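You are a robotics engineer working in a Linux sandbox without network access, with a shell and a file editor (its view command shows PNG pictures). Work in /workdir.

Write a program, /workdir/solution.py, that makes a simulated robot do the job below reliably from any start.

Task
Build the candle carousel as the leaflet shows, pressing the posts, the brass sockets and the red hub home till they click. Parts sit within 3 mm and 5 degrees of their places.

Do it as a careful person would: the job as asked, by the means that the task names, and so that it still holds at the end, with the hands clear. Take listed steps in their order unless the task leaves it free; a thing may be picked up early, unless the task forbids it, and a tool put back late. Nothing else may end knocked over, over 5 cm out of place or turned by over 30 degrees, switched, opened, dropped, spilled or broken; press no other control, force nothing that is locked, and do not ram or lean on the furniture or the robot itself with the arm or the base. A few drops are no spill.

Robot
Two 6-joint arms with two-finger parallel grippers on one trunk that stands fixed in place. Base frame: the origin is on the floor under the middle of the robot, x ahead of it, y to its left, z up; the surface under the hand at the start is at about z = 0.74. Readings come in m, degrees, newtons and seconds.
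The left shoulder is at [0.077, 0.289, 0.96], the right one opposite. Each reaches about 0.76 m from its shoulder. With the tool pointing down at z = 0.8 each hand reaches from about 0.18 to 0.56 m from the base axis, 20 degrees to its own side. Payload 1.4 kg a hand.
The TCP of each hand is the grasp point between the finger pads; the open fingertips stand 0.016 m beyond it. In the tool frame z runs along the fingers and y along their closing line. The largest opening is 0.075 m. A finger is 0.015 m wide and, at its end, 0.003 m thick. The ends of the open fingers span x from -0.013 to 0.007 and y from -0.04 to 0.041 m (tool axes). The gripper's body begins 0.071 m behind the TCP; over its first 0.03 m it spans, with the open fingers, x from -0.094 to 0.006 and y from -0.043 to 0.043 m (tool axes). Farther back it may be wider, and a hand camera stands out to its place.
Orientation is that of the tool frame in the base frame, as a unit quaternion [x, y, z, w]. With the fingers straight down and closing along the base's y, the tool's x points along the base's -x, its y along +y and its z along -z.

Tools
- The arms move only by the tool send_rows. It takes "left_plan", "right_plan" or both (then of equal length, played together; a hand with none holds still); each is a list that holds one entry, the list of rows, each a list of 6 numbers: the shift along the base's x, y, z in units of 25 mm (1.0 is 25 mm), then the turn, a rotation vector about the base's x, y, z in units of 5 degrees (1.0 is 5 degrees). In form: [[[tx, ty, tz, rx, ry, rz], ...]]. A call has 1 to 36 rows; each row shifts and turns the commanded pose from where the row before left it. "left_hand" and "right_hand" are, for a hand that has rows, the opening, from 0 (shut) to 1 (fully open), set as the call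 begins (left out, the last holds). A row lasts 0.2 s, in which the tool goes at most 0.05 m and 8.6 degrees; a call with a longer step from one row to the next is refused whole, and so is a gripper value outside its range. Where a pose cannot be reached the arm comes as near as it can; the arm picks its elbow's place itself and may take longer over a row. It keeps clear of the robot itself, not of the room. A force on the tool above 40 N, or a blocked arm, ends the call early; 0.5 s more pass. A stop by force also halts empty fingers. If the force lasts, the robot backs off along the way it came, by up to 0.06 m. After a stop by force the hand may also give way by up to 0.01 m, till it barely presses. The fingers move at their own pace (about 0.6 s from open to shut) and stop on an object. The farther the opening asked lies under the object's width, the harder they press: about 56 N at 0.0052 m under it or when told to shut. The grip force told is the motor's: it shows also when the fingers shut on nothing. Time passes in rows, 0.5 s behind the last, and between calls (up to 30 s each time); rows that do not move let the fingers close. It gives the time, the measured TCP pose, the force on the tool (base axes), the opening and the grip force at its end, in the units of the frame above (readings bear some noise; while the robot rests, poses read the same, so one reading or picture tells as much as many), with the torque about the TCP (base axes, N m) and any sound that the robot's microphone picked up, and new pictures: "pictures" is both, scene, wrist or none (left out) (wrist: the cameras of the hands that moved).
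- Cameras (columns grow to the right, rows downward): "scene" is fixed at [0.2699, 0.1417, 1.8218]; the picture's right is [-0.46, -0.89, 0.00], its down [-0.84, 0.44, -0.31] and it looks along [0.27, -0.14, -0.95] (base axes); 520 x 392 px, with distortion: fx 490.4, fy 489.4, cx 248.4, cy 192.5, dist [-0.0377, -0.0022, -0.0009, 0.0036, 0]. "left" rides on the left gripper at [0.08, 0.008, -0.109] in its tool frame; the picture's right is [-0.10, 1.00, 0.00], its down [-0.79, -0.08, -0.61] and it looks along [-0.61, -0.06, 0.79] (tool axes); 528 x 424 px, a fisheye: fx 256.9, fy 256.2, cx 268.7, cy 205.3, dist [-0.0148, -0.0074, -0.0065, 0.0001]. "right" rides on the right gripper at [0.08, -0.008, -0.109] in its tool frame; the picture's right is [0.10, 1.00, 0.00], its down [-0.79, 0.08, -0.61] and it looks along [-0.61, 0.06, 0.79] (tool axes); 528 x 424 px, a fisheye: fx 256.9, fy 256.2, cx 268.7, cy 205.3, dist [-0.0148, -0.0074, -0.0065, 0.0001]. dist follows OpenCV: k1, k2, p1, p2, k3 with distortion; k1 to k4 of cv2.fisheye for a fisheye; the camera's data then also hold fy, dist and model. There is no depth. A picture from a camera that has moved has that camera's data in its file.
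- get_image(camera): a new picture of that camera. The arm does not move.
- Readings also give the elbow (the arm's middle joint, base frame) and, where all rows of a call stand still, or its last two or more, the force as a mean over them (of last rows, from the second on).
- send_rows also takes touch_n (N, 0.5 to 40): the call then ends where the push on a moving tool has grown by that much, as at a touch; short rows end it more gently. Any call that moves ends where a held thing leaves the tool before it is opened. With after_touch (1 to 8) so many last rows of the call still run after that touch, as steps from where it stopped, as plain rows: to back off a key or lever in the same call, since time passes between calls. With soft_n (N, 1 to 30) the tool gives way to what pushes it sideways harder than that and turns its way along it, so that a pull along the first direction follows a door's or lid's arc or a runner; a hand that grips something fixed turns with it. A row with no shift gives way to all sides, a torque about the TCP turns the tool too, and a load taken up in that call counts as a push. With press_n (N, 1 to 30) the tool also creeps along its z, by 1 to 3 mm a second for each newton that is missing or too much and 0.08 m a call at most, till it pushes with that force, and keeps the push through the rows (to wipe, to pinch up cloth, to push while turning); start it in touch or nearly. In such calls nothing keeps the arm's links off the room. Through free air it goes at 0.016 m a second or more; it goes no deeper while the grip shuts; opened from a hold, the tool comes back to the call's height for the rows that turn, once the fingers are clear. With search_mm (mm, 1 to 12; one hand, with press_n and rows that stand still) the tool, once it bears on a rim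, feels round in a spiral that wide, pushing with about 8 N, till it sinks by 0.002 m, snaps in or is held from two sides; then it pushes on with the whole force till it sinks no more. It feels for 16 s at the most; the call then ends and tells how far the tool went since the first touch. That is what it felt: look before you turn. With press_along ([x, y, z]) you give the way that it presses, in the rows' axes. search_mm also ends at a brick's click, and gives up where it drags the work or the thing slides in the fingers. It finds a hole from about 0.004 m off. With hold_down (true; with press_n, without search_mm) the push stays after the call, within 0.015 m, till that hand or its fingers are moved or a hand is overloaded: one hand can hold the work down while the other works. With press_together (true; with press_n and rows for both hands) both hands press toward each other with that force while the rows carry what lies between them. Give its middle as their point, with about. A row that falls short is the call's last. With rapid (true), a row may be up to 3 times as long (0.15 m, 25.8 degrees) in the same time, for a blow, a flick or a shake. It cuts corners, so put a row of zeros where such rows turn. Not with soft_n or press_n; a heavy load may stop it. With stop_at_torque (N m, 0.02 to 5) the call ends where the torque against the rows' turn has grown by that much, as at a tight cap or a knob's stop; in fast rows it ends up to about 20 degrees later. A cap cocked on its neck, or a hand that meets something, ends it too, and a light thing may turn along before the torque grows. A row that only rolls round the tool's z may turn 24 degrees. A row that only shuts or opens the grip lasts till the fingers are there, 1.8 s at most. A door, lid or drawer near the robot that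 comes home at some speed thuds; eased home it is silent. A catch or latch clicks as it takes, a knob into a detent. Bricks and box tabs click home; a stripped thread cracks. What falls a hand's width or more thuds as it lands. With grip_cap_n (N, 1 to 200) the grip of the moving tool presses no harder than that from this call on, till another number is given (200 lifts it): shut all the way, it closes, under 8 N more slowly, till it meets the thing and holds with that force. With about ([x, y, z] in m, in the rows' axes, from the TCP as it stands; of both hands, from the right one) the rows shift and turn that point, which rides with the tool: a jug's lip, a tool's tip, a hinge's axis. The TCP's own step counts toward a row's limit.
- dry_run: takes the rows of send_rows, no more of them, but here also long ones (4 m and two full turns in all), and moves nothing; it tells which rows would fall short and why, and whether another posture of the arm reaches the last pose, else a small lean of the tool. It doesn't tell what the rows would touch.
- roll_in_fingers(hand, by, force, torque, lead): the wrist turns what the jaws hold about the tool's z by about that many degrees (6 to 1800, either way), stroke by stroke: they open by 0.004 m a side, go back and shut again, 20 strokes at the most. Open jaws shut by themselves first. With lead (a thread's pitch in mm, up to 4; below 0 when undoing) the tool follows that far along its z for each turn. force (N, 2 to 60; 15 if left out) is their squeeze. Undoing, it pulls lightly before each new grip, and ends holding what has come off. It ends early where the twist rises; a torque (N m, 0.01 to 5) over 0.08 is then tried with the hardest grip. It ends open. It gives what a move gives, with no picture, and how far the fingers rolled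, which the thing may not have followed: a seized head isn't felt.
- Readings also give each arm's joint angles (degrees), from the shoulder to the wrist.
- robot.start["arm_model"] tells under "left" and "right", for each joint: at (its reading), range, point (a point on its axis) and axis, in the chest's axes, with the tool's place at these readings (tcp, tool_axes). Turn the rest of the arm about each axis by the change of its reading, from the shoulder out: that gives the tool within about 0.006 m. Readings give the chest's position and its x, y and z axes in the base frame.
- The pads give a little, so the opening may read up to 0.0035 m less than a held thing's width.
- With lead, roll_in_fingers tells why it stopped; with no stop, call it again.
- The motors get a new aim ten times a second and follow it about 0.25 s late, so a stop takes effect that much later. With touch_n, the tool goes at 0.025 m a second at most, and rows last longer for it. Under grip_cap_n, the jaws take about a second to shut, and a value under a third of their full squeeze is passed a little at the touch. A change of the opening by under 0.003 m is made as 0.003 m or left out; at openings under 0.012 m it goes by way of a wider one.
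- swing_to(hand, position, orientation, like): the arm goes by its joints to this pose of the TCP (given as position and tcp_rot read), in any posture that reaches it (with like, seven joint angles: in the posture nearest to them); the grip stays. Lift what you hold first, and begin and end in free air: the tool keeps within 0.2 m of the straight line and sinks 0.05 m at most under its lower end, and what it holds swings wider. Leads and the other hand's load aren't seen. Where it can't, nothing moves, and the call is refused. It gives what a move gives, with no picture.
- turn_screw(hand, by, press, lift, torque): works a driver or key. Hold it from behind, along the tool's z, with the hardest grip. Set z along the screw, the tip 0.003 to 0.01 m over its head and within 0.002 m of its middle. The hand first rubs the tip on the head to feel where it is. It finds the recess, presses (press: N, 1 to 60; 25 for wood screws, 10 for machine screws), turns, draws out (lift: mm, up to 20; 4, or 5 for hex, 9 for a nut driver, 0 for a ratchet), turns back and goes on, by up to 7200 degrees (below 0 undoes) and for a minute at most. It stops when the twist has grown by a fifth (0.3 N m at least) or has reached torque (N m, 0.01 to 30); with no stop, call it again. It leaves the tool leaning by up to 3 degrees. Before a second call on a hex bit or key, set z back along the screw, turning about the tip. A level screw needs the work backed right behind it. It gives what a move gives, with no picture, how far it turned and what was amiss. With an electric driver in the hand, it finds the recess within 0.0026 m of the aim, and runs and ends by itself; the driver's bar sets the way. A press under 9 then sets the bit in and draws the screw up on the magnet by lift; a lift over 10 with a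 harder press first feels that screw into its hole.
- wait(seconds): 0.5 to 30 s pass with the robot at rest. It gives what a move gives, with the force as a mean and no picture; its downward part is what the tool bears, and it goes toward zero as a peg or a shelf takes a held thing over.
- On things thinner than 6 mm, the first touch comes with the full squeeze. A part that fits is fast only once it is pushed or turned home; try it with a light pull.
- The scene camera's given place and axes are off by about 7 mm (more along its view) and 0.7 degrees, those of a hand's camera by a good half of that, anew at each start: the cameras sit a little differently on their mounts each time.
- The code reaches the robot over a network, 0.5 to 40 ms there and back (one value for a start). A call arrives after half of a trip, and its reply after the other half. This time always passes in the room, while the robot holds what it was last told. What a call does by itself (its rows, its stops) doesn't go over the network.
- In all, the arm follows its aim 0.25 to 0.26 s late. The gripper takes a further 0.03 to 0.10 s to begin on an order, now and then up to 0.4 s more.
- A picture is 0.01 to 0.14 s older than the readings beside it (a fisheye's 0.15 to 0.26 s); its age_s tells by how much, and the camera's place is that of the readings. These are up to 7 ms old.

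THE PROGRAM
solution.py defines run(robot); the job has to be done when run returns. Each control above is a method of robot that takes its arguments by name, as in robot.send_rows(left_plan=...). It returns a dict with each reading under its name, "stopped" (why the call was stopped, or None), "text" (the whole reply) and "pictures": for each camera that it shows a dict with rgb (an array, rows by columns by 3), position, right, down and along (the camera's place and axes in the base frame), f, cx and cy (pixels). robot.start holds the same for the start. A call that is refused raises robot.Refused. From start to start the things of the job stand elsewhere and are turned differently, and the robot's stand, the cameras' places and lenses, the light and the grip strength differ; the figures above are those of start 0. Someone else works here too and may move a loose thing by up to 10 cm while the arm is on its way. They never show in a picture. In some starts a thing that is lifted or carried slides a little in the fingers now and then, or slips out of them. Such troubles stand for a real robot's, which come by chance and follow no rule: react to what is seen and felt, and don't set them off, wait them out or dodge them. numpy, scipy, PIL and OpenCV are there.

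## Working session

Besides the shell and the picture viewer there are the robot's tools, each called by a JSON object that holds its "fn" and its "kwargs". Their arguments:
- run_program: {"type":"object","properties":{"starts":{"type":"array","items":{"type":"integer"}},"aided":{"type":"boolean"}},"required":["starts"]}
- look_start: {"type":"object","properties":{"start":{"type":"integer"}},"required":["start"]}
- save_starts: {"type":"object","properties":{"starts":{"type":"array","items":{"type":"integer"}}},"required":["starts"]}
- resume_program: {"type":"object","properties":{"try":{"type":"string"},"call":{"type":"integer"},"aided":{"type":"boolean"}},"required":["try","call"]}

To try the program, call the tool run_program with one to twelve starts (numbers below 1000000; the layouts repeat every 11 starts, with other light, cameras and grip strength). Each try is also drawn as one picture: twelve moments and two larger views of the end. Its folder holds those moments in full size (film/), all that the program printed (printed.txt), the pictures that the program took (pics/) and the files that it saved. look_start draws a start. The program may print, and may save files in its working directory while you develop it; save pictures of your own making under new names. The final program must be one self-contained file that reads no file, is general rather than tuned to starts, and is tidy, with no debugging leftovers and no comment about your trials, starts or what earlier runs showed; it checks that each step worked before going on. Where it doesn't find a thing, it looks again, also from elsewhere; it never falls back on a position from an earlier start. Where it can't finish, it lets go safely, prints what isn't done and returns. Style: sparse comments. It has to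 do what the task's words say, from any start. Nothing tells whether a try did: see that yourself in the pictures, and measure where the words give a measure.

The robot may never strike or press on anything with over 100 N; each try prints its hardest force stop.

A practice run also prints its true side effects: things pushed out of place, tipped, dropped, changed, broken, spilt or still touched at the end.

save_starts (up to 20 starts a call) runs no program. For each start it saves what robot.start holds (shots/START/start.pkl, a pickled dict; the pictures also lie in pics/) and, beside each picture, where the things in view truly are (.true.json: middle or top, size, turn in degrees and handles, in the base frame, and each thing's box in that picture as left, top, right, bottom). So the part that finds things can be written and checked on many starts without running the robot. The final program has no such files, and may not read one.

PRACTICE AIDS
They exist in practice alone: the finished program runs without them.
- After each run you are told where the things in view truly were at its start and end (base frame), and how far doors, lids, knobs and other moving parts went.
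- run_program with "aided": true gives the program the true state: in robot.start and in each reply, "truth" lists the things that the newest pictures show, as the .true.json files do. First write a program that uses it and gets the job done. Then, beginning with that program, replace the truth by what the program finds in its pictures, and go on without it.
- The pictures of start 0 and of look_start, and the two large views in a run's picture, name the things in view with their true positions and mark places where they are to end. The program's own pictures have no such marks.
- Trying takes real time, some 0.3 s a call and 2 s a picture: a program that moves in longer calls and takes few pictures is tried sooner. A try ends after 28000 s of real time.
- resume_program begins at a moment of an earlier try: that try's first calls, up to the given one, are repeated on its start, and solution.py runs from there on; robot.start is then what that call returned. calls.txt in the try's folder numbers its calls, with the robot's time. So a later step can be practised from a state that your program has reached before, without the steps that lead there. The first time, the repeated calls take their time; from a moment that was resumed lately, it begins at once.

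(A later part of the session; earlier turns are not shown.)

{"fn": "run_program", "kwargs": {"starts": [31,32,33,34,35,36,37,38,39,40,41], "aided": true}}

```text
start 31: the program ran to its end; ended at 698 s after 444 calls; force stops 0; side effects: carousel cup2 is still touched; picture: runs/023_start31/film.png
truly, at the start (base frame, m): carousel base middle [0.529, -0.039, 0.765], turned -96.0 degrees; turntable middle [0.543, 0.188, 0.825], turned -84.0 degrees; fir tree middle [0.541, -0.223, 0.785], turned 8.0 degrees; small candle middle [0.611, -0.339, 0.782], turned 8.0 degrees; fir tree middle [0.548, -0.272, 0.785], turned 8.0 degrees; small candle middle [0.618, -0.388, 0.782], turned 8.0 degrees; fir tree middle [0.556, -0.322, 0.785], turned 8.0 degrees; small candle middle [0.625, -0.438, 0.782], turned 8.0 degrees; cross bar middle [0.426, -0.305, 0.746], turned -106.0 degrees; vane middle [0.423, 0.361, 0.766], turned -28.0 degrees; vane middle [0.403, 0.321, 0.766], turned -28.0 degrees; vane middle [0.382, 0.281, 0.766], turned -28.0 degrees; vane middle [0.361, 0.241, 0.766], turned -28.0 degrees; vane middle [0.34, 0.201, 0.766], turned -28.0 degrees; vane middle [0.319, 0.161, 0.766], turned -28.0 degrees; turned post middle [0.596, -0.24, 0.828], turned 8.0 degrees
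truly, at the end (base frame, m): carousel base middle [0.425, -0.043, 0.765], turned -106.0 degrees; turntable middle [0.425, -0.042, 0.853], turned 73.0 degrees; fir tree middle [0.461, -0.053, 0.802], turned 155.0 degrees; small candle middle [0.61, -0.339, 0.782], turned 8.0 degrees; fir tree middle [0.398, -0.068, 0.802], turned 87.0 degrees; small candle middle [0.618, -0.388, 0.782], turned 8.0 degrees; fir tree middle [0.417, -0.006, 0.802], turned 20.0 degrees; small candle middle [0.625, -0.438, 0.782], turned 8.0 degrees; cross bar middle [0.425, -0.042, 0.9], turned -107.0 degrees; vane middle [0.423, 0.361, 0.766], turned -28.0 degrees; vane middle [0.403, 0.321, 0.766], turned -28.0 degrees; vane middle [0.382, 0.281, 0.766], turned -28.0 degrees; vane middle [0.361, 0.241, 0.766], turned -28.0 degrees; vane middle [0.34, 0.201, 0.766], turned -28.0 degrees; vane middle [0.319, 0.161, 0.766], turned -28.0 degrees; turned post middle [0.403, -0.117, 0.83], turned 29.0 degrees
fit_part < _fp < build < run < run <run_path>.Trouble: gave up
cpu 95 calls 444

start 32: the program ran to its end; ended at 402 s after 252 calls; force stops 0; side effects: none; picture: runs/023_start32/film.png
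truly, at the start (base frame, m): carousel base middle [0.496, -0.037, 0.765], turned -92.0 degrees; turntable middle [0.556, 0.167, 0.825], turned -80.0 degrees; fir tree middle [0.574, -0.217, 0.785], turned -8.0 degrees; small candle middle [0.607, -0.349, 0.782], turned -8.0 degrees; fir tree middle [0.567, -0.267, 0.785], turned -8.0 degrees; small candle middle [0.6, -0.398, 0.782], turned -8.0 degrees; fir tree middle [0.56, -0.316, 0.785], turned -8.0 degrees; small candle middle [0.593, -0.447, 0.782], turned -8.0 degrees; cross bar middle [0.43, -0.317, 0.746], turned -67.0 degrees; vane middle [0.405, 0.347, 0.766], turned -3.0 degrees; vane middle [0.402, 0.302, 0.766], turned -3.0 degrees; vane middle [0.4, 0.257, 0.766], turned -3.0 degrees; vane middle [0.398, 0.212, 0.766], turned -3.0 degrees; vane middle [0.395, 0.167, 0.766], turned -3.0 degrees; vane middle [0.393, 0.122, 0.766], turned -3.0 degrees; turned post middle [0.622, -0.25, 0.828], turned -8.0 degrees
truly, at the end (base frame, m): carousel base middle [0.428, -0.055, 0.765], turned -90.0 degrees; turntable middle [0.313, 0.049, 0.838], turned -143.0 degrees; fir tree middle [0.44, -0.084, 0.774], turned -150.0 degrees; small candle middle [0.607, -0.349, 0.782], turned -8.0 degrees; fir tree middle [0.404, -0.023, 0.795], turned 10.0 degrees; small candle middle [0.6, -0.398, 0.782], turned -8.0 degrees; fir tree middle [0.559, -0.316, 0.785], turned -8.0 degrees; small candle middle [0.593, -0.447, 0.782], turned -8.0 degrees; cross bar middle [0.43, -0.317, 0.746], turned -67.0 degrees; vane middle [0.405, 0.347, 0.766], turned -3.0 degrees; vane middle [0.402, 0.302, 0.766], turned -3.0 degrees; vane middle [0.4, 0.257, 0.766], turned -3.0 degrees; vane middle [0.398, 0.212, 0.766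], turned -3.0 degrees; vane middle [0.395, 0.167, 0.766], turned -3.0 degrees; vane middle [0.393, 0.122, 0.766], turned -3.0 degrees; turned post middle [0.429, -0.133, 0.83], turned 14.0 degrees
look < spin < present < fit_part < _fp <run_path>.Trouble: the base is not where it was
cpu 71 calls 252

start 33: the program ran to its end; ended at 760 s after 496 calls; force stops 1, the hardest at 41 N; side effects: carousel cup2 is still touched; picture: runs/023_start33/film.png
truly, at the start (base frame, m): carousel base middle [0.484, -0.053, 0.765], turned -90.0 degrees; turntable middle [0.603, 0.161, 0.825], turned -97.0 degrees; fir tree middle [0.532, -0.232, 0.785], turned 1.0 degrees; small candle middle [0.586, -0.356, 0.782], turned 1.0 degrees; fir tree middle [0.533, -0.282, 0.785], turned 1.0 degrees; small candle middle [0.587, -0.406, 0.782], turned 1.0 degrees; fir tree middle [0.533, -0.332, 0.785], turned 1.0 degrees; small candle middle [0.587, -0.456, 0.782], turned 1.0 degrees; cross bar middle [0.385, -0.33, 0.746], turned -100.0 degrees; vane middle [0.473, 0.332, 0.766], turned -12.0 degrees; vane middle [0.463, 0.288, 0.766], turned -12.0 degrees; vane middle [0.453, 0.244, 0.766], turned -12.0 degrees; vane middle [0.444, 0.2, 0.766], turned -12.0 degrees; vane middle [0.434, 0.156, 0.766], turned -12.0 degrees; vane middle [0.424, 0.112, 0.766], turned -12.0 degrees; turned post middle [0.584, -0.256, 0.828], turned 1.0 degrees
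truly, at the end (base frame, m): carousel base middle [0.371, -0.095, 0.796], turned -104.0 degrees; turntable middle [0.39, -0.075, 0.88], turned -162.0 degrees; fir tree middle [0.369, -0.049, 0.826], turned -102.0 degrees; small candle middle [0.586, -0.357, 0.782], turned 1.0 degrees; fir tree middle [0.417, -0.091, 0.825], turned -108.0 degrees; small candle middle [0.586, -0.407, 0.782], turned 1.0 degrees; fir tree middle [0.359, -0.11, 0.842], turned -18.0 degrees; small candle middle [0.587, -0.457, 0.782], turned 1.0 degrees; cross bar middle [0.399, -0.065, 0.925], turned -103.0 degrees; vane middle [0.473, 0.332, 0.766], turned -12.0 degrees; vane middle [0.463, 0.288, 0.766], turned -12.0 degrees; vane middle [0.453, 0.244, 0.766], turned -12.0 degrees; vane middle [0.444, 0.2, 0.766], turned -12.0 degrees; vane middle [0.434, 0.156, 0.766], turned -12.0 degrees; vane middle [0.424, 0.112, 0.766], turned -12.0 degrees; turned post middle [0.367, -0.153, 0.879], turned 9.0 degrees
fit_part < _fp < build < run < run <run_path>.Trouble: gave up
cpu 107 calls 496

start 34: the program ran to its end; ended at 777 s after 509 calls; force stops 0; side effects: carousel cup2 is still touched; picture: runs/023_start34/film.png
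truly, at the start (base frame, m): carousel base middle [0.502, -0.034, 0.765], turned -93.0 degrees; turntable middle [0.562, 0.169, 0.825], turned -93.0 degrees; fir tree middle [0.571, -0.233, 0.785], turned -7.0 degrees; small candle middle [0.608, -0.363, 0.782], turned -7.0 degrees; fir tree middle [0.566, -0.282, 0.785], turned -7.0 degrees; small candle middle [0.603, -0.413, 0.782], turned -7.0 degrees; fir tree middle [0.56, -0.332, 0.785], turned -7.0 degrees; small candle middle [0.597, -0.462, 0.782], turned -7.0 degrees; cross bar middle [0.384, -0.299, 0.746], turned -80.0 degrees; vane middle [0.37, 0.376, 0.766], turned 16.0 degrees; vane middle [0.383, 0.332, 0.766], turned 16.0 degrees; vane middle [0.395, 0.289, 0.766], turned 16.0 degrees; vane middle [0.408, 0.246, 0.766], turned 16.0 degrees; vane middle [0.42, 0.203, 0.766], turned 16.0 degrees; vane middle [0.433, 0.16, 0.766], turned 16.0 degrees; turned post middle [0.62, -0.264, 0.828], turned -7.0 degrees
truly, at the end (base frame, m): carousel base middle [0.428, -0.04, 0.765], turned -101.0 degrees; turntable middle [0.428, -0.04, 0.853], turned 74.0 degrees; fir tree middle [0.464, -0.05, 0.802], turned 136.0 degrees; small candle middle [0.608, -0.363, 0.782], turned -7.0 degrees; fir tree middle [0.402, -0.066, 0.802], turned 63.0 degrees; small candle middle [0.602, -0.412, 0.782], turned -7.0 degrees; fir tree middle [0.419, -0.004, 0.802], turned 2.0 degrees; small candle middle [0.596, -0.462, 0.782], turned -7.0 degrees; cross bar middle [0.428, -0.04, 0.9], turned 79.0 degrees; vane middle [0.37, 0.376, 0.766], turned 16.0 degrees; vane middle [0.383, 0.332, 0.766], turned 16.0 degrees; vane middle [0.395, 0.289, 0.766], turned 16.0 degrees; vane middle [0.408, 0.246, 0.766],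 turned 16.0 degrees; vane middle [0.42, 0.203, 0.766], turned 16.0 degrees; vane middle [0.433, 0.16, 0.766], turned 16.0 degrees; turned post middle [0.414, -0.117, 0.83], turned 13.0 degrees
fit_part < _fp < build < run < run <run_path>.Trouble: gave up
cpu 106 calls 509

start 35: the program ran to its end; ended at 361 s after 229 calls; force stops 0; side effects: none; picture: runs/023_start35/film.png
truly, at the start (base frame, m): carousel base middle [0.538, -0.04, 0.765], turned -89.0 degrees; turntable middle [0.623, 0.176, 0.825], turned -100.0 degrees; fir tree middle [0.526, -0.251, 0.785], turned 7.0 degrees; small candle middle [0.592, -0.369, 0.782], turned 7.0 degrees; fir tree middle [0.532, -0.301, 0.785], turned 7.0 degrees; small candle middle [0.598, -0.419, 0.782], turned 7.0 degrees; fir tree middle [0.538, -0.35, 0.785], turned 7.0 degrees; small candle middle [0.604, -0.468, 0.782], turned 7.0 degrees; cross bar middle [0.367, -0.28, 0.746], turned -116.0 degrees; vane middle [0.446, 0.362, 0.766], turned -6.0 degrees; vane middle [0.441, 0.318, 0.766], turned -6.0 degrees; vane middle [0.436, 0.273, 0.766], turned -6.0 degrees; vane middle [0.431, 0.228, 0.766], turned -6.0 degrees; vane middle [0.426, 0.183, 0.766], turned -6.0 degrees; vane middle [0.422, 0.139, 0.766], turned -6.0 degrees; turned post middle [0.58, -0.27, 0.828], turned 7.0 degrees
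truly, at the end (base frame, m): carousel base middle [0.434, -0.044, 0.765], turned -102.0 degrees; turntable middle [0.434, -0.044, 0.853], turned -45.0 degrees; fir tree middle [0.408, -0.071, 0.802], turned 18.0 degrees; small candle middle [0.592, -0.369, 0.781], turned 7.0 degrees; fir tree middle [0.424, -0.009, 0.802], turned 16.0 degrees; small candle middle [0.598, -0.419, 0.782], turned 7.0 degrees; fir tree middle [0.538, -0.35, 0.785], turned 7.0 degrees; small candle middle [0.604, -0.468, 0.782], turned 7.0 degrees; cross bar middle [0.367, -0.28, 0.746], turned -116.0 degrees; vane middle [0.446, 0.362, 0.766], turned -6.0 degrees; vane middle [0.441, 0.318, 0.766], turned -6.0 degrees; vane middle [0.436, 0.273, 0.766], turned -6.0 degrees; vane middle [0.431, 0.228, 0.766], turned -6.0 degrees; vane middle [0.426, 0.183, 0.766], turned -6.0 degrees; vane middle [0.422, 0.139, 0.766], turned -6.0 degrees; turned post middle [0.419, -0.121, 0.83], turned 31.0 degrees
send < follow < swing < travel < approach <run_path>.Trouble: the right arm stopped: out of reach
cpu 56 calls 229

start 36: the program ran to its end; ended at 737 s after 490 calls; force stops 0; side effects: carousel cup2 is still touched; picture: runs/023_start36/film.png
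truly, at the start (base frame, m): carousel base middle [0.492, -0.046, 0.765], turned -89.0 degrees; turntable middle [0.554, 0.153, 0.825], turned -82.0 degrees; fir tree middle [0.549, -0.215, 0.785], turned -10.0 degrees; small candle middle [0.579, -0.347, 0.782], turned -10.0 degrees; fir tree middle [0.541, -0.264, 0.785], turned -10.0 degrees; small candle middle [0.571, -0.396, 0.782], turned -10.0 degrees; fir tree middle [0.532, -0.313, 0.785], turned -10.0 degrees; small candle middle [0.563, -0.445, 0.782], turned -10.0 degrees; cross bar middle [0.396, -0.309, 0.746], turned -99.0 degrees; vane middle [0.421, 0.394, 0.766], turned -6.0 degrees; vane middle [0.416, 0.349, 0.766], turned -6.0 degrees; vane middle [0.411, 0.304, 0.766], turned -6.0 degrees; vane middle [0.406, 0.26, 0.766], turned -6.0 degrees; vane middle [0.401, 0.215, 0.766], turned -6.0 degrees; vane middle [0.396, 0.17, 0.766], turned -6.0 degrees; turned post middle [0.596, -0.248, 0.828], turned -10.0 degrees
truly, at the end (base frame, m): carousel base middle [0.427, -0.033, 0.765], turned -95.0 degrees; turntable middle [0.427, -0.033, 0.853], turned 86.0 degrees; fir tree middle [0.464, -0.035, 0.802], turned 151.0 degrees; small candle middle [0.579, -0.347, 0.782], turned -10.0 degrees; fir tree middle [0.406, -0.063, 0.802], turned 97.0 degrees; small candle middle [0.571, -0.396, 0.782], turned -10.0 degrees; fir tree middle [0.411, 0.001, 0.802], turned 20.0 degrees; small candle middle [0.562, -0.445, 0.782], turned -10.0 degrees; cross bar middle [0.427, -0.033, 0.9], turned -95.0 degrees; vane middle [0.421, 0.394, 0.766], turned -6.0 degrees; vane middle [0.416, 0.349, 0.766], turned -6.0 degrees; vane middle [0.411, 0.304, 0.766], turned -6.0 degrees; vane middle [0.406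, 0.26, 0.766], turned -6.0 degrees; vane middle [0.401, 0.215, 0.766], turned -6.0 degrees; vane middle [0.396, 0.17, 0.766], turned -6.0 degrees; turned post middle [0.419, -0.111, 0.83], turned 9.0 degrees
fit_part < _fp < build < run < run <run_path>.Trouble: gave up
cpu 105 calls 490

start 37: the program ran to its end; ended at 1486 s after 942 calls; force stops 0; side effects: none; picture: runs/023_start37/film.png
truly, at the start (base frame, m): carousel base middle [0.471, -0.027, 0.765], turned -90.0 degrees; turntable middle [0.576, 0.164, 0.825], turned -87.0 degrees; fir tree middle [0.565, -0.228, 0.785], turned 0.0 degrees; small candle middle [0.618, -0.352, 0.782], turned 0.0 degrees; fir tree middle [0.565, -0.278, 0.785], turned 0.0 degrees; small candle middle [0.618, -0.402, 0.782], turned 0.0 degrees; fir tree middle [0.566, -0.328, 0.785], turned 0.0 degrees; small candle middle [0.618, -0.452, 0.782], turned 0.0 degrees; cross bar middle [0.402, -0.26, 0.746], turned -110.0 degrees; vane middle [0.397, 0.414, 0.766], turned 5.0 degrees; vane middle [0.401, 0.369, 0.766], turned 5.0 degrees; vane middle [0.405, 0.324, 0.766], turned 5.0 degrees; vane middle [0.408, 0.279, 0.766], turned 5.0 degrees; vane middle [0.412, 0.235, 0.766], turned 5.0 degrees; vane middle [0.416, 0.19, 0.766], turned 5.0 degrees; turned post middle [0.617, -0.252, 0.828], turned 0.0 degrees
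truly, at the end (base frame, m): carousel base middle [0.444, -0.017, 0.765], turned -93.0 degrees; turntable middle [0.444, -0.017, 0.853], turned 14.0 degrees; fir tree middle [0.452, -0.053, 0.802], turned 70.0 degrees; small candle middle [0.534, -0.021, 0.803], turned 86.0 degrees; fir tree middle [0.408, -0.007, 0.802], turned 25.0 degrees; small candle middle [0.396, 0.06, 0.804], turned 47.0 degrees; fir tree middle [0.47, 0.009, 0.802], turned -49.0 degrees; small candle middle [0.389, -0.088, 0.804], turned 38.0 degrees; cross bar middle [0.444, -0.017, 0.9], turned -93.0 degrees; vane middle [0.486, -0.069, 0.947], turned -51.0 degrees; vane middle [0.51, -0.007, 0.947], turned 9.0 degrees; vane middle [0.468, 0.046, 0.947], turned 69.0 degrees; vane middle [0.401, 0.035, 0.947], turned 129.0 degrees; vane middle [0.377, -0.027, 0.947], turned -171.0 degrees; vane middle [0.42, -0.08, 0.947], turned -111.0 degrees; turned post middle [0.44, -0.095, 0.83], turned 23.0 degrees
cpu 189 calls 942

start 38: the program ran to its end; ended at 723 s after 455 calls; force stops 0; side effects: carousel cup2 is still touched; picture: runs/023_start38/film.png
truly, at the start (base frame, m): carousel base middle [0.499, -0.036, 0.765], turned -95.0 degrees; turntable middle [0.577, 0.193, 0.825], turned -90.0 degrees; fir tree middle [0.539, -0.228, 0.785], turned 2.0 degrees; small candle middle [0.595, -0.351, 0.782], turned 2.0 degrees; fir tree middle [0.541, -0.278, 0.785], turned 2.0 degrees; small candle middle [0.597, -0.401, 0.782], turned 2.0 degrees; fir tree middle [0.542, -0.328, 0.785], turned 2.0 degrees; small candle middle [0.598, -0.451, 0.782], turned 2.0 degrees; cross bar middle [0.397, -0.307, 0.746], turned -71.0 degrees; vane middle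 [0.455, 0.365, 0.766], turned -28.0 degrees; vane middle [0.434, 0.326, 0.766], turned -28.0 degrees; vane middle [0.413, 0.286, 0.766], turned -28.0 degrees; vane middle [0.392, 0.246, 0.766], turned -28.0 degrees; vane middle [0.371, 0.206, 0.766], turned -28.0 degrees; vane middle [0.349, 0.167, 0.766], turned -28.0 degrees; turned post middle [0.592, -0.251, 0.828], turned 2.0 degrees
truly, at the end (base frame, m): carousel base middle [0.4, -0.078, 0.765], turned -81.0 degrees; turntable middle [0.4, -0.078, 0.853], turned 132.0 degrees; fir tree middle [0.427, -0.053, 0.802], turned -172.0 degrees; small candle middle [0.595, -0.351, 0.782], turned 2.0 degrees; fir tree middle [0.408, -0.114, 0.802], turned 139.0 degrees; small candle middle [0.596, -0.401, 0.782], turned 2.0 degrees; fir tree middle [0.365, -0.067, 0.802], turned 119.0 degrees; small candle middle [0.598, -0.451, 0.782], turned 2.0 degrees; cross bar middle [0.4, -0.077, 0.9], turned 99.0 degrees; vane middle [0.455, 0.365, 0.766], turned -28.0 degrees; vane middle [0.434, 0.326, 0.766], turned -28.0 degrees; vane middle [0.413, 0.286, 0.766], turned -28.0 degrees; vane middle [0.392, 0.246, 0.766], turned -28.0 degrees; vane middle [0.371, 0.206, 0.766], turned -28.0 degrees; vane middle [0.349, 0.167, 0.766], turned -28.0 degrees; turned post middle [0.412, -0.155, 0.83], turned 39.0 degrees
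fit_part < _fp < build < run < run <run_path>.Trouble: gave up
cpu 98 calls 455

start 39: the program ran to its end; ended at 763 s after 485 calls; force stops 0; side effects: carousel cup2 is still touched; carousel post0 is still touched; picture: runs/023_start39/film.png
truly, at the start (base frame, m): carousel base middle [0.464, -0.04, 0.765], turned -84.0 degrees; turntable middle [0.586, 0.194, 0.825], turned -92.0 degrees; fir tree middle [0.517, -0.234, 0.785], turned 8.0 degrees; small candle middle [0.585, -0.351, 0.782], turned 8.0 degrees; fir tree middle [0.523, -0.284, 0.785], turned 8.0 degrees; small candle middle [0.592, -0.401, 0.782], turned 8.0 degrees; fir tree middle [0.53, -0.333, 0.785], turned 8.0 degrees; small candle middle [0.598, -0.45, 0.782], turned 8.0 degrees; cross bar middle [0.397, -0.315, 0.746], turned -78.0 degrees; vane middle [0.388, 0.38, 0.766], turned 6.0 degrees; vane middle [0.393, 0.336, 0.766], turned 6.0 degrees; vane middle [0.398, 0.291, 0.766], turned 6.0 degrees; vane middle [0.403, 0.246, 0.766], turned 6.0 degrees; vane middle [0.409, 0.201, 0.766], turned 6.0 degrees; vane middle [0.414, 0.157, 0.766], turned 6.0 degrees; turned post middle [0.571, -0.252, 0.828], turned 8.0 degrees
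truly, at the end (base frame, m): carousel base middle [0.382, -0.08, 0.776], turned -86.0 degrees; turntable middle [0.389, -0.073, 0.863], turned 92.0 degrees; fir tree middle [0.422, -0.075, 0.81], turned 171.0 degrees; small candle middle [0.585, -0.351, 0.782], turned 8.0 degrees; fir tree middle [0.368, -0.109, 0.817], turned 123.0 degrees; small candle middle [0.591, -0.401, 0.782], turned 8.0 degrees; fir tree middle [0.365, -0.045, 0.812], turned 35.0 degrees; small candle middle [0.598, -0.45, 0.782], turned 8.0 degrees; cross bar middle [0.392, -0.07, 0.91], turned 95.0 degrees; vane middle [0.388, 0.38, 0.766], turned 6.0 degrees; vane middle [0.393, 0.336, 0.766], turned 6.0 degrees; vane middle [0.398, 0.291, 0.766], turned 6.0 degrees; vane middle [0.403, 0.246, 0.766], turned 6.0 degrees; vane middle [0.409, 0.201, 0.766], turned 6.0 degrees; vane middle [0.414, 0.157, 0.766], turned 6.0 degrees; turned post middle [0.393, -0.152, 0.846], turned 31.0 degrees
fit_part < _fp < build < run < run <run_path>.Trouble: gave up
cpu 108 calls 485

start 40: the program ran to its end; ended at 696 s after 440 calls; force stops 0; side effects: carousel cup2 is still touched; picture: runs/023_start40/film.png
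truly, at the start (base frame, m): carousel base middle [0.493, -0.041, 0.765], turned -95.0 degrees; turntable middle [0.595, 0.155, 0.825], turned -90.0 degrees; fir tree middle [0.559, -0.237, 0.785], turned -9.0 degrees; small candle middle [0.592, -0.369, 0.782], turned -9.0 degrees; fir tree middle [0.551, -0.287, 0.785], turned -9.0 degrees; small candle middle [0.584, -0.418, 0.782], turned -9.0 degrees; fir tree middle [0.544, -0.336, 0.785], turned -9.0 degrees; small candle middle [0.577, -0.468, 0.782], turned -9.0 degrees; cross bar middle [0.365, -0.303, 0.746], turned -75.0 degrees; vane middle [0.481, 0.386, 0.766], turned -6.0 degrees; vane middle [0.477, 0.341, 0.766], turned -6.0 degrees; vane middle [0.472, 0.297, 0.766], turned -6.0 degrees; vane middle [0.468, 0.252, 0.766], turned -6.0 degrees; vane middle [0.463, 0.207, 0.766], turned -6.0 degrees; vane middle [0.458, 0.162, 0.766], turned -6.0 degrees; turned post middle [0.606, -0.27, 0.828], turned -9.0 degrees
truly, at the end (base frame, m): carousel base middle [0.431, -0.028, 0.765], turned -103.0 degrees; turntable middle [0.431, -0.027, 0.853], turned 77.0 degrees; fir tree middle [0.467, -0.036, 0.802], turned 140.0 degrees; small candle middle [0.591, -0.369, 0.782], turned -9.0 degrees; fir tree middle [0.406, -0.054, 0.802], turned 109.0 degrees; small candle middle [0.584, -0.418, 0.782], turned -9.0 degrees; fir tree middle [0.42, 0.008, 0.802], turned 3.0 degrees; small candle middle [0.577, -0.468, 0.782], turned -9.0 degrees; cross bar middle [0.431, -0.028, 0.9], turned 77.0 degrees; vane middle [0.481, 0.386, 0.766], turned -6.0 degrees; vane middle [0.477, 0.341, 0.766], turned -6.0 degrees; vane middle [0.472, 0.297, 0.766], turned -6.0 degrees; vane middle [0.468, 0.252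, 0.766], turned -6.0 degrees; vane middle [0.463, 0.207, 0.766], turned -6.0 degrees; vane middle [0.458, 0.162, 0.766], turned -6.0 degrees; turned post middle [0.414, -0.104, 0.83], turned 14.0 degrees
fit_part < _fp < build < run < run <run_path>.Trouble: gave up
cpu 99 calls 440

start 41: the program ran to its end; ended at 1091 s after 717 calls; force stops 0; side effects: none; picture: runs/023_start41/film.png
truly, at the start (base frame, m): carousel base middle [0.53, -0.028, 0.765], turned -91.0 degrees; turntable middle [0.554, 0.179, 0.825], turned -92.0 degrees; fir tree middle [0.505, -0.203, 0.785], turned 7.0 degrees; small candle middle [0.571, -0.321, 0.782], turned 7.0 degrees; fir tree middle [0.511, -0.253, 0.785], turned 7.0 degrees; small candle middle [0.577, -0.37, 0.782], turned 7.0 degrees; fir tree middle [0.517, -0.302, 0.785], turned 7.0 degrees; small candle middle [0.583, -0.42, 0.782], turned 7.0 degrees; cross bar middle [0.395, -0.323, 0.746], turned -90.0 degrees; vane middle [0.362, 0.387, 0.766], turned 10.0 degrees; vane middle [0.37, 0.342, 0.766], turned 10.0 degrees; vane middle [0.378, 0.298, 0.766], turned 10.0 degrees; vane middle [0.385, 0.254, 0.766], turned 10.0 degrees; vane middle [0.393, 0.209, 0.766], turned 10.0 degrees; vane middle [0.401, 0.165, 0.766], turned 10.0 degrees; turned post middle [0.56, -0.222, 0.828], turned 7.0 degrees
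truly, at the end (base frame, m): carousel base middle [0.447, -0.018, 0.765], turned -103.0 degrees; turntable middle [0.447, -0.018, 0.853], turned 101.0 degrees; fir tree middle [0.484, -0.012, 0.802], turned 159.0 degrees; small candle middle [0.534, -0.038, 0.804], turned 78.0 degrees; fir tree middle [0.435, -0.054, 0.802], turned 109.0 degrees; fir tree middle [0.423, 0.01, 0.802], turned 44.0 degrees; small candle middle [0.381, -0.079, 0.804], turned 33.0 degrees; cross bar middle [0.448, -0.019, 0.9], turned -103.0 degrees; vane middle [0.362, 0.386, 0.766], turned 10.0 degrees; vane middle [0.37, 0.342, 0.766], turned 10.0 degrees; vane middle [0.378, 0.298, 0.766], turned 10.0 degrees; vane middle [0.385, 0.254, 0.766], turned 10.0 degrees; vane middle [0.486, -0.074, 0.947], turned -55.0 degrees; vane middle [0.514, -0.013, 0.947], turned 5.0 degrees; turned post middle [0.43, -0.094, 0.83], turned 26.0 degrees; turned post middle [0.465, 0.058, 0.83], turned 44.0 degrees
look < spin < present < fit_part < _fp <run_path>.Trouble: the base is not where it was
cpu 149 calls 717
```

```bash
cd /workdir; ls; ls dev; wc -l src/*; cat src/10_geom.py src/20_parts.py
```

```text
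dev
pics
runs
shots
solution.py
src
start0
view
an1.py
an2.py
an3.py
an4.py
an5.py
an6.py
col.py
ed.py
exp2.py
exp3.py
exp4.py
exp5.py
exp_base.py
geo.py
gfit.py
kin.py
lib.py
mk.sh
n.sh
rec.pkl
rect.py
res.py
rp.py
sfm.py
t1.py
t10.py
t11.py
t12.py
t13.py
t14.py
t15.py
t16.py
t17.py
t18.py
t19.py
t2.py
t20.py
t3.py
t4.py
t5.py
t6.py
t7.py
t8.py
t9.py
v1.py
v2.py
vw.py
wrap.py
  216 src/10_geom.py
   64 src/20_parts.py
  201 src/30_world.py
  289 src/40_see.py
  300 src/50_arm.py
  591 src/60_job.py
 1661 total
"""Builds the candle carousel.

A Kalman filter holds the arms' errors, the cameras' mounts and the pose of every part; it is
updated by matching the parts' outlines to the pictures. One arm works while the other watches.
"""
from contextlib import suppress

import cv2
import numpy as np
from scipy.sparse.csgraph import dijkstra
from scipy.spatial import ConvexHull
from scipy.spatial.transform import Rotation

MM = 0.001
DEG = np.pi / 180
TABLE = 0.74
UP = np.array([0.0, 0.0, 1.0])
RANDOM = np.random.default_rng(0)
norm = np.linalg.norm


# ---------------------------------------------------------------- poses

def pose(position=(0, 0, 0), turn=(0, 0, 0)):
    T = np.eye(4)
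    T[:3, :3] = Rotation.from_rotvec(turn).as_matrix()
    T[:3, 3] = position
    return T


def place(x=0.0, y=0.0, z=0.0, yaw=0.0):
    """A pose from millimetres and degrees."""
    return pose(np.array([x, y, z]) * MM, UP * yaw * DEG)


def inverse(T):
    return np.linalg.inv(T)


def apply(T, points):
    return points @ np.swapaxes(T[..., :3, :3], -1, -2) + (T[..., None, :3, 3] if T.ndim > 2 else T[:3, 3])


def shifted(T, shift):
    T = T.copy()
    T[..., :3, 3] += shift
    return T


def turn_between(A, B):
    """The rotation vector, in base axes, that takes pose A to pose B."""
    return Rotation.from_matrix(B[..., :3, :3] @ np.swapaxes(A[..., :3, :3], -1, -2)).as_rotvec()


def adjoint(T):
    R = T[:3, :3]
    return np.block([[R, np.cross(T[:3, 3], R.T).T], [np.zeros((3, 3)), R]])


def unit(v):
    return v / (norm(v, axis=-1, keepdims=True) + 1e-12)


def heading(v):
    return np.arctan2(v[1], v[0])


def wrap(angle, period=2 * np.pi):
    return (angle + period / 2) % period - period / 2


def ramp(x, low, high):
    return np.clip((x - low) / (high - low), 0, 1)


def spread(mm_xy, mm_z, deg_tilt, deg_yaw):
    return np.array([mm_xy * MM, mm_xy * MM, mm_z * MM, deg_tilt * DEG, deg_tilt * DEG, deg_yaw * DEG])


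# ---------------------------------------------------------------- solids

class Solid:
    """Mesh edges (ends and the two face normals) for outlines, and balls for clearance."""
    hides = True

    def finish(self, colour, edges, balls):
        self.colour = colour
        self.a, self.b, self.n0, self.n1 = (np.array(e, float) for e in zip(*edges))
        self.balls = np.array(balls, float).reshape(-1, 4)
        ends = np.vstack([self.a, self.b])
        self.low, self.high = ends.min(0), ends.max(0)
        self.middle, self.size = (self.low + self.high) / 2, norm(self.high - self.low) / 2

    def outline(self, eye):
        view = eye - self.a
        return ((view * self.n0).sum(1) > 0) != ((view * self.n1).sum(1) > 0)


class Lathe(Solid):
    """A body of revolution about z; the profile lists (radius, height) in mm from the bottom up."""

    def __init__(self, colour, profile, at=(0, 0)):
        profile = np.array(profile, float) * MM
        self.at = np.array([*at, 0.0]) * MM
        self.r, self.z = profile[:, 0], profile[:, 1] + 1e-7 * np.arange(len(profile))
        self.radius = self.r.max()
        sides = int(np.clip(self.radius / MM * 1.5, 24, 120))
        step = 2 * np.pi / sides
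        closed = np.vstack([[0, profile[0, 1] - 1e-9], profile, [0, profile[-1, 1] + 1e-9]])
        along = unit(np.diff(closed, axis=0))
        normals = np.c_[along[:, 1], -along[:, 0]]

        def swept(rz, angle):
            return np.array([rz[0] * np.cos(angle), rz[0] * np.sin(angle), rz[1]])

        edges = []
        for t in np.arange(sides) * step:
            for i, p in enumerate(profile):
                before, after = normals[i], normals[i + 1]
                if p[0] > 0 and before[0] * after[1] > before[1] * after[0]:
                    edges.append((swept(p, t) + self.at, swept(p, t + step) + self.at,
                                  swept(before, t + step / 2), swept(after, t + step / 2)))
                if i + 1 < len(profile):
                    edges.append((swept(p, t) + self.at, swept(profile[i + 1], t) + self.at,
                                  swept(after, t - step / 2), swept(after, t + step / 2)))
        if self.radius < 15 * MM:
            heights = np.linspace(self.z[0], self.z[-1], int((self.z[-1] - self.z[0]) / (5 * MM)) + 2)
            balls = [[*self.at[:2], z, min(np.interp(z, self.z, self.r), z - self.z[0], self.z[-1] - z)]
                     for z in heights]
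        else:
            angles = np.arange(0, 2 * np.pi, 8 * MM / self.radius)
            balls = [[*(swept((self.radius, self.z[-1]), t) + self.at), 0] for t in angles]
        self.finish(colour, edges, balls)

    def distance(self, points):
        p = points - self.at
        side = np.hypot(p[..., 0], p[..., 1]) - self.radius
        end = np.maximum(self.z[0] - p[..., 2], p[..., 2] - self.z[-1])
        return np.hypot(np.maximum(side, 0), np.maximum(end, 0)) + np.minimum(np.maximum(side, end), 0)

    def hit(self, eye, rays, margin):
        """How far along each ray the solid begins."""
        with np.errstate(divide='ignore', invalid='ignore'):
            t0, t1 = (self.low - margin - eye) / rays, (self.high + margin - eye) / rays
        near, far = np.maximum(np.minimum(t0, t1).max(1), 0), np.maximum(t0, t1).min(1)
        depth = np.full(len(rays), np.inf)
        k = np.flatnonzero(near < far)
        t = near[k, None] + (far - near)[k, None] * np.linspace(0.002, 0.998, 24)
        p = eye - self.at + rays[k, None] * t[..., None]
        inside = np.hypot(p[..., 0], p[..., 1]) < np.interp(p[..., 2], self.z, self.r) + margin
        depth[k] = np.where(inside, t, np.inf).min(1)
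        return depth


class Block(Solid):
    """The convex hull of corners given in mm."""

    def __init__(self, colour, corners):
        hull = ConvexHull(np.array(corners, float) * MM)
        self.planes = np.unique(hull.equations.round(7), axis=0)
        edges, balls = [], []
        for i, face in enumerate(hull.simplices):
            for k, j in enumerate(hull.neighbors[i]):
                n0, n1 = hull.equations[i, :3], hull.equations[j, :3]
                if j > i and n0 @ n1 < 0.99999:
                    a, b = hull.points[np.delete(face, k)]
                    edges.append((a, b, n0, n1))
                    balls += list(np.linspace(a, b, int(norm(b - a) / (9 * MM)) + 2))
        balls = np.array(balls)
        balls = balls[np.unique(np.round(balls / (4 * MM)), axis=0, return_index=True)[1]]
        self.finish(colour, edges, np.c_[balls, np.zeros(len(balls))])

    def distance(self, points):
        faces = (points @ self.planes[:, :3].T + self.planes[:, 3]).max(-1)
        box = norm(np.maximum(np.maximum(self.low - points, points - self.high), 0), axis=-1)
        return np.where(faces > 0, np.maximum(faces, box), faces)

    def hit(self, eye, rays, margin):
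        rate = rays @ self.planes[:, :3].T + 1e-12
        t = (margin - self.planes[:, :3] @ eye - self.planes[:, 3]) / rate
        near, far = np.where(rate < 0, t, 0).max(1), np.where(rate > 0, t, np.inf).min(1)
        return np.where(near < far, near, np.inf)


class Hole(Solid):
    """The dark mouth of a hole in a level face."""
    hides = False

    def __init__(self, at, radius, sides=20):
        angles = at[3] * DEG + (np.arange(sides + 1) + 0.5) * 2 * np.pi / sides
        out = np.c_[np.cos(angles), np.sin(angles), 0 * angles]
        rim = (np.array(at[:3]) + out * radius / np.cos(np.pi / sides)) * MM
        out = (out[1:] + out[:-1]) * 1e-3
        self.finish('hole', list(zip(rim[:-1], rim[1:], out + UP, out - UP)), [])

    def outline(self, eye):
        return unit(eye - self.a)[:, 2] > 0.2


def box(colour, xs, ys, zs, corner=0.0, bevel=0.0):
    """A box with its upright edges rounded by `corner` and its level edges cut by `bevel`."""
    angles = np.array([0, 30, 60, 90]) * DEG if corner else [0]
    levels = {(zs[0], bevel), (zs[0] + bevel, 0), (zs[1] - bevel, 0), (zs[1], bevel)}
    return Block(colour, [(x + sx * ((corner - cut) * np.cos(t) - corner), y + sy * ((corner - cut) * np.sin(t) - corner), z)
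                          for x, sx in zip(xs, (-1, 1)) for y, sy in zip(ys, (-1, 1))
                          for z, cut in sorted(levels) for t in angles])


def disc(colour, radius, height, bevel):
    return Lathe(colour, [(radius - bevel, 0), (radius, bevel), (radius, height - bevel), (radius - bevel, height)])


def polar(radius, angle, z):
    return radius * np.cos(angle * DEG), radius * np.sin(angle * DEG), z, angle


# ---------------------------------------------------------------- the kit, in mm

BASE_TOP = 22
POST_HOLES = [(0, 78, BASE_TOP, 0), (0, -78, BASE_TOP, 0)]
SOCKET_HOLES = [polar(90, a, BASE_TOP) for a in (0, 125, -125)]
TREE_HOLES = [polar(37.1, a, 10.4) for a in (0, 120, 240)]
VANE_HOLES = [polar(19, a, 24) for a in range(0, 360, 60)]
TRAY_PLACES = {'post': [(26, y, 20) for y in (100, 50)], 'candle': [(26, y, 6.4) for y in (0, -50, -100)],
               'tree': [(-26, y, 20) for y in (125, 75, 25)], 'socket': [(-26, y, 20) for y in (-25, -75, -125)]}
RACK_PLACES = [(0, 45 * (i - 2.5), 26.2) for i in range(6)]


def vane_solids():
    c, s = np.cos(35 * DEG), np.sin(35 * DEG)
    blade = [(x, side * w * c - t * s, 6 + side * w * s + t * c)
             for x, w in ((36, 9), (87, 21.7), (96.5, 18.7), (101.5, 8)) for side in (-1, 1) for t in (-1.4, 1.4)]
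    return [box('wood', (-4.2, 42.2), (-5, 5), (0, 12)), Block('wood', blade), box('wood', (-4, 4), (-4, 4), (-17, 0))]


def kit_shapes():
    """Each part's origin lies on its axis, where it comes to rest on the part beneath it."""
    return {
        'base': [disc('wood', 112, BASE_TOP, 0.5), Lathe('brass', [(8.8, BASE_TOP), (8.8, 25.8)]),
                 *[Hole(h, 5.25) for h in POST_HOLES], *[Hole(h, 4.1) for h in SOCKET_HOLES]],
        'pin': [Lathe(None, [(2.5, 0), (2.5, 20), (0.8, 24)])],
        'tray': [box('wood', (-46, 46), (-145, 145), (0, 20), 4.5, 0.6)],
        'rack': [box('wood', (-48.5, 9.5), (-135, 135), (0, 26), 4.5, 0.8)],
        'post': [Lathe('wood', [(3.6, -13.3), (4.85, -11.8), (4.85, 0)]),
                 Lathe('wood', [(9.3, 0), (9.3, 12), (7.3, 15.2), (9.5, 22), (7.45, 30.3), (7.45, 121), (8.2, 122.6),
                                (8.2, 130.8)]),
                 Lathe('wood', [(3.85, 130.8), (3.85, 143.3), (2, 147)])],
        'turntable': [Lathe('rim', [(51.5, 0), (52, 0.5), (52, 6)]), Lathe('white', [(52, 10), (52, 10.4)]),
                      Lathe('wood', [(9.8, 10.4), (9.8, 30.2), (6.9, 34.2)]),
                      Lathe('wood', [(3.5, 34.2), (3.5, 166.5), (1.4, 169.6)]), *[Hole(h, 4.4) for h in TREE_HOLES]],
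        'tree': [Lathe('wood', [(2.9, -7.5), (4, -6.3), (4, 0), (6.35, 0), (6.35, 6.3)]),
                 Lathe('green', [(11.7, 6.3), (11.7, 15.1), (7.5, 20.9), (9.2, 22.7), (9.2, 30), (5.5, 36),
                                 (6.8, 37.7), (6.8, 42.1), (0.3, 54.5)])],
        'bar': [box('red', (-13, 13), (-94.5, 94.5), (0, 12), 6, 1), Hole((0, 0, 12, 0), 5),
                *[Hole((0, y, 12, 0), 4.4) for y in (-78, 78)]],
        'socket': [Lathe('brass', [(2.8, -10.6), (3.75, -9.3), (3.75, 0)]),
                   Lathe('brass', [(13.5, 0), (13.5, 3.8), (10.25, 3.8), (10.25, 19.3)])],
        'candle': [Lathe('red', [(6.9, 0), (6.9, 61.1), (2, 68.4)]), Lathe(None, [(0.7, 68), (0.7, 71)])],
        'hub': [disc('red', 29, 24, 0.8), *[Hole(h, 4.4, 4) for h in VANE_HOLES]],
        'vane': vane_solids(),
    }


# Slices of a finger: z, x of its far edge, y of its inner and outer face.
FINGER = [(16, -8, 0, 3), (-3, -20, 0, 6.5), (-25, -37, 1, 12), (-42, -54, 2, 17), (-62, -94, 3, 24), (-71, -94, 3, 24)]


def finger_solids(side):
    return [Block(None, [(x, side * y, z) for z, far, *ys in FINGER[i:j] for x in (far, 7) for y in ys])
            for i, j in ((0, 2), (1, 4), (3, 6))]


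def hand_solids(camera):
    x, y, z = camera / MM
    return [box(None, (-94, 6), (-43, 43), (-101, -71)), Lathe(None, [(32, -190), (32, -101)], (-44, 0)),
            Block(None, [(x + a, y + b, z + c) for a, c in ((-11, -8), (11, 8), (25, -10), (3, -26)) for b in (-13, 13)]),
            Block(None, [(a, b + y * (a > 0), c + d) for a, c in ((-14, -135), (x + 8, z - 10))
                         for b in (-8, 8) for d in (-8, 8)])]
```

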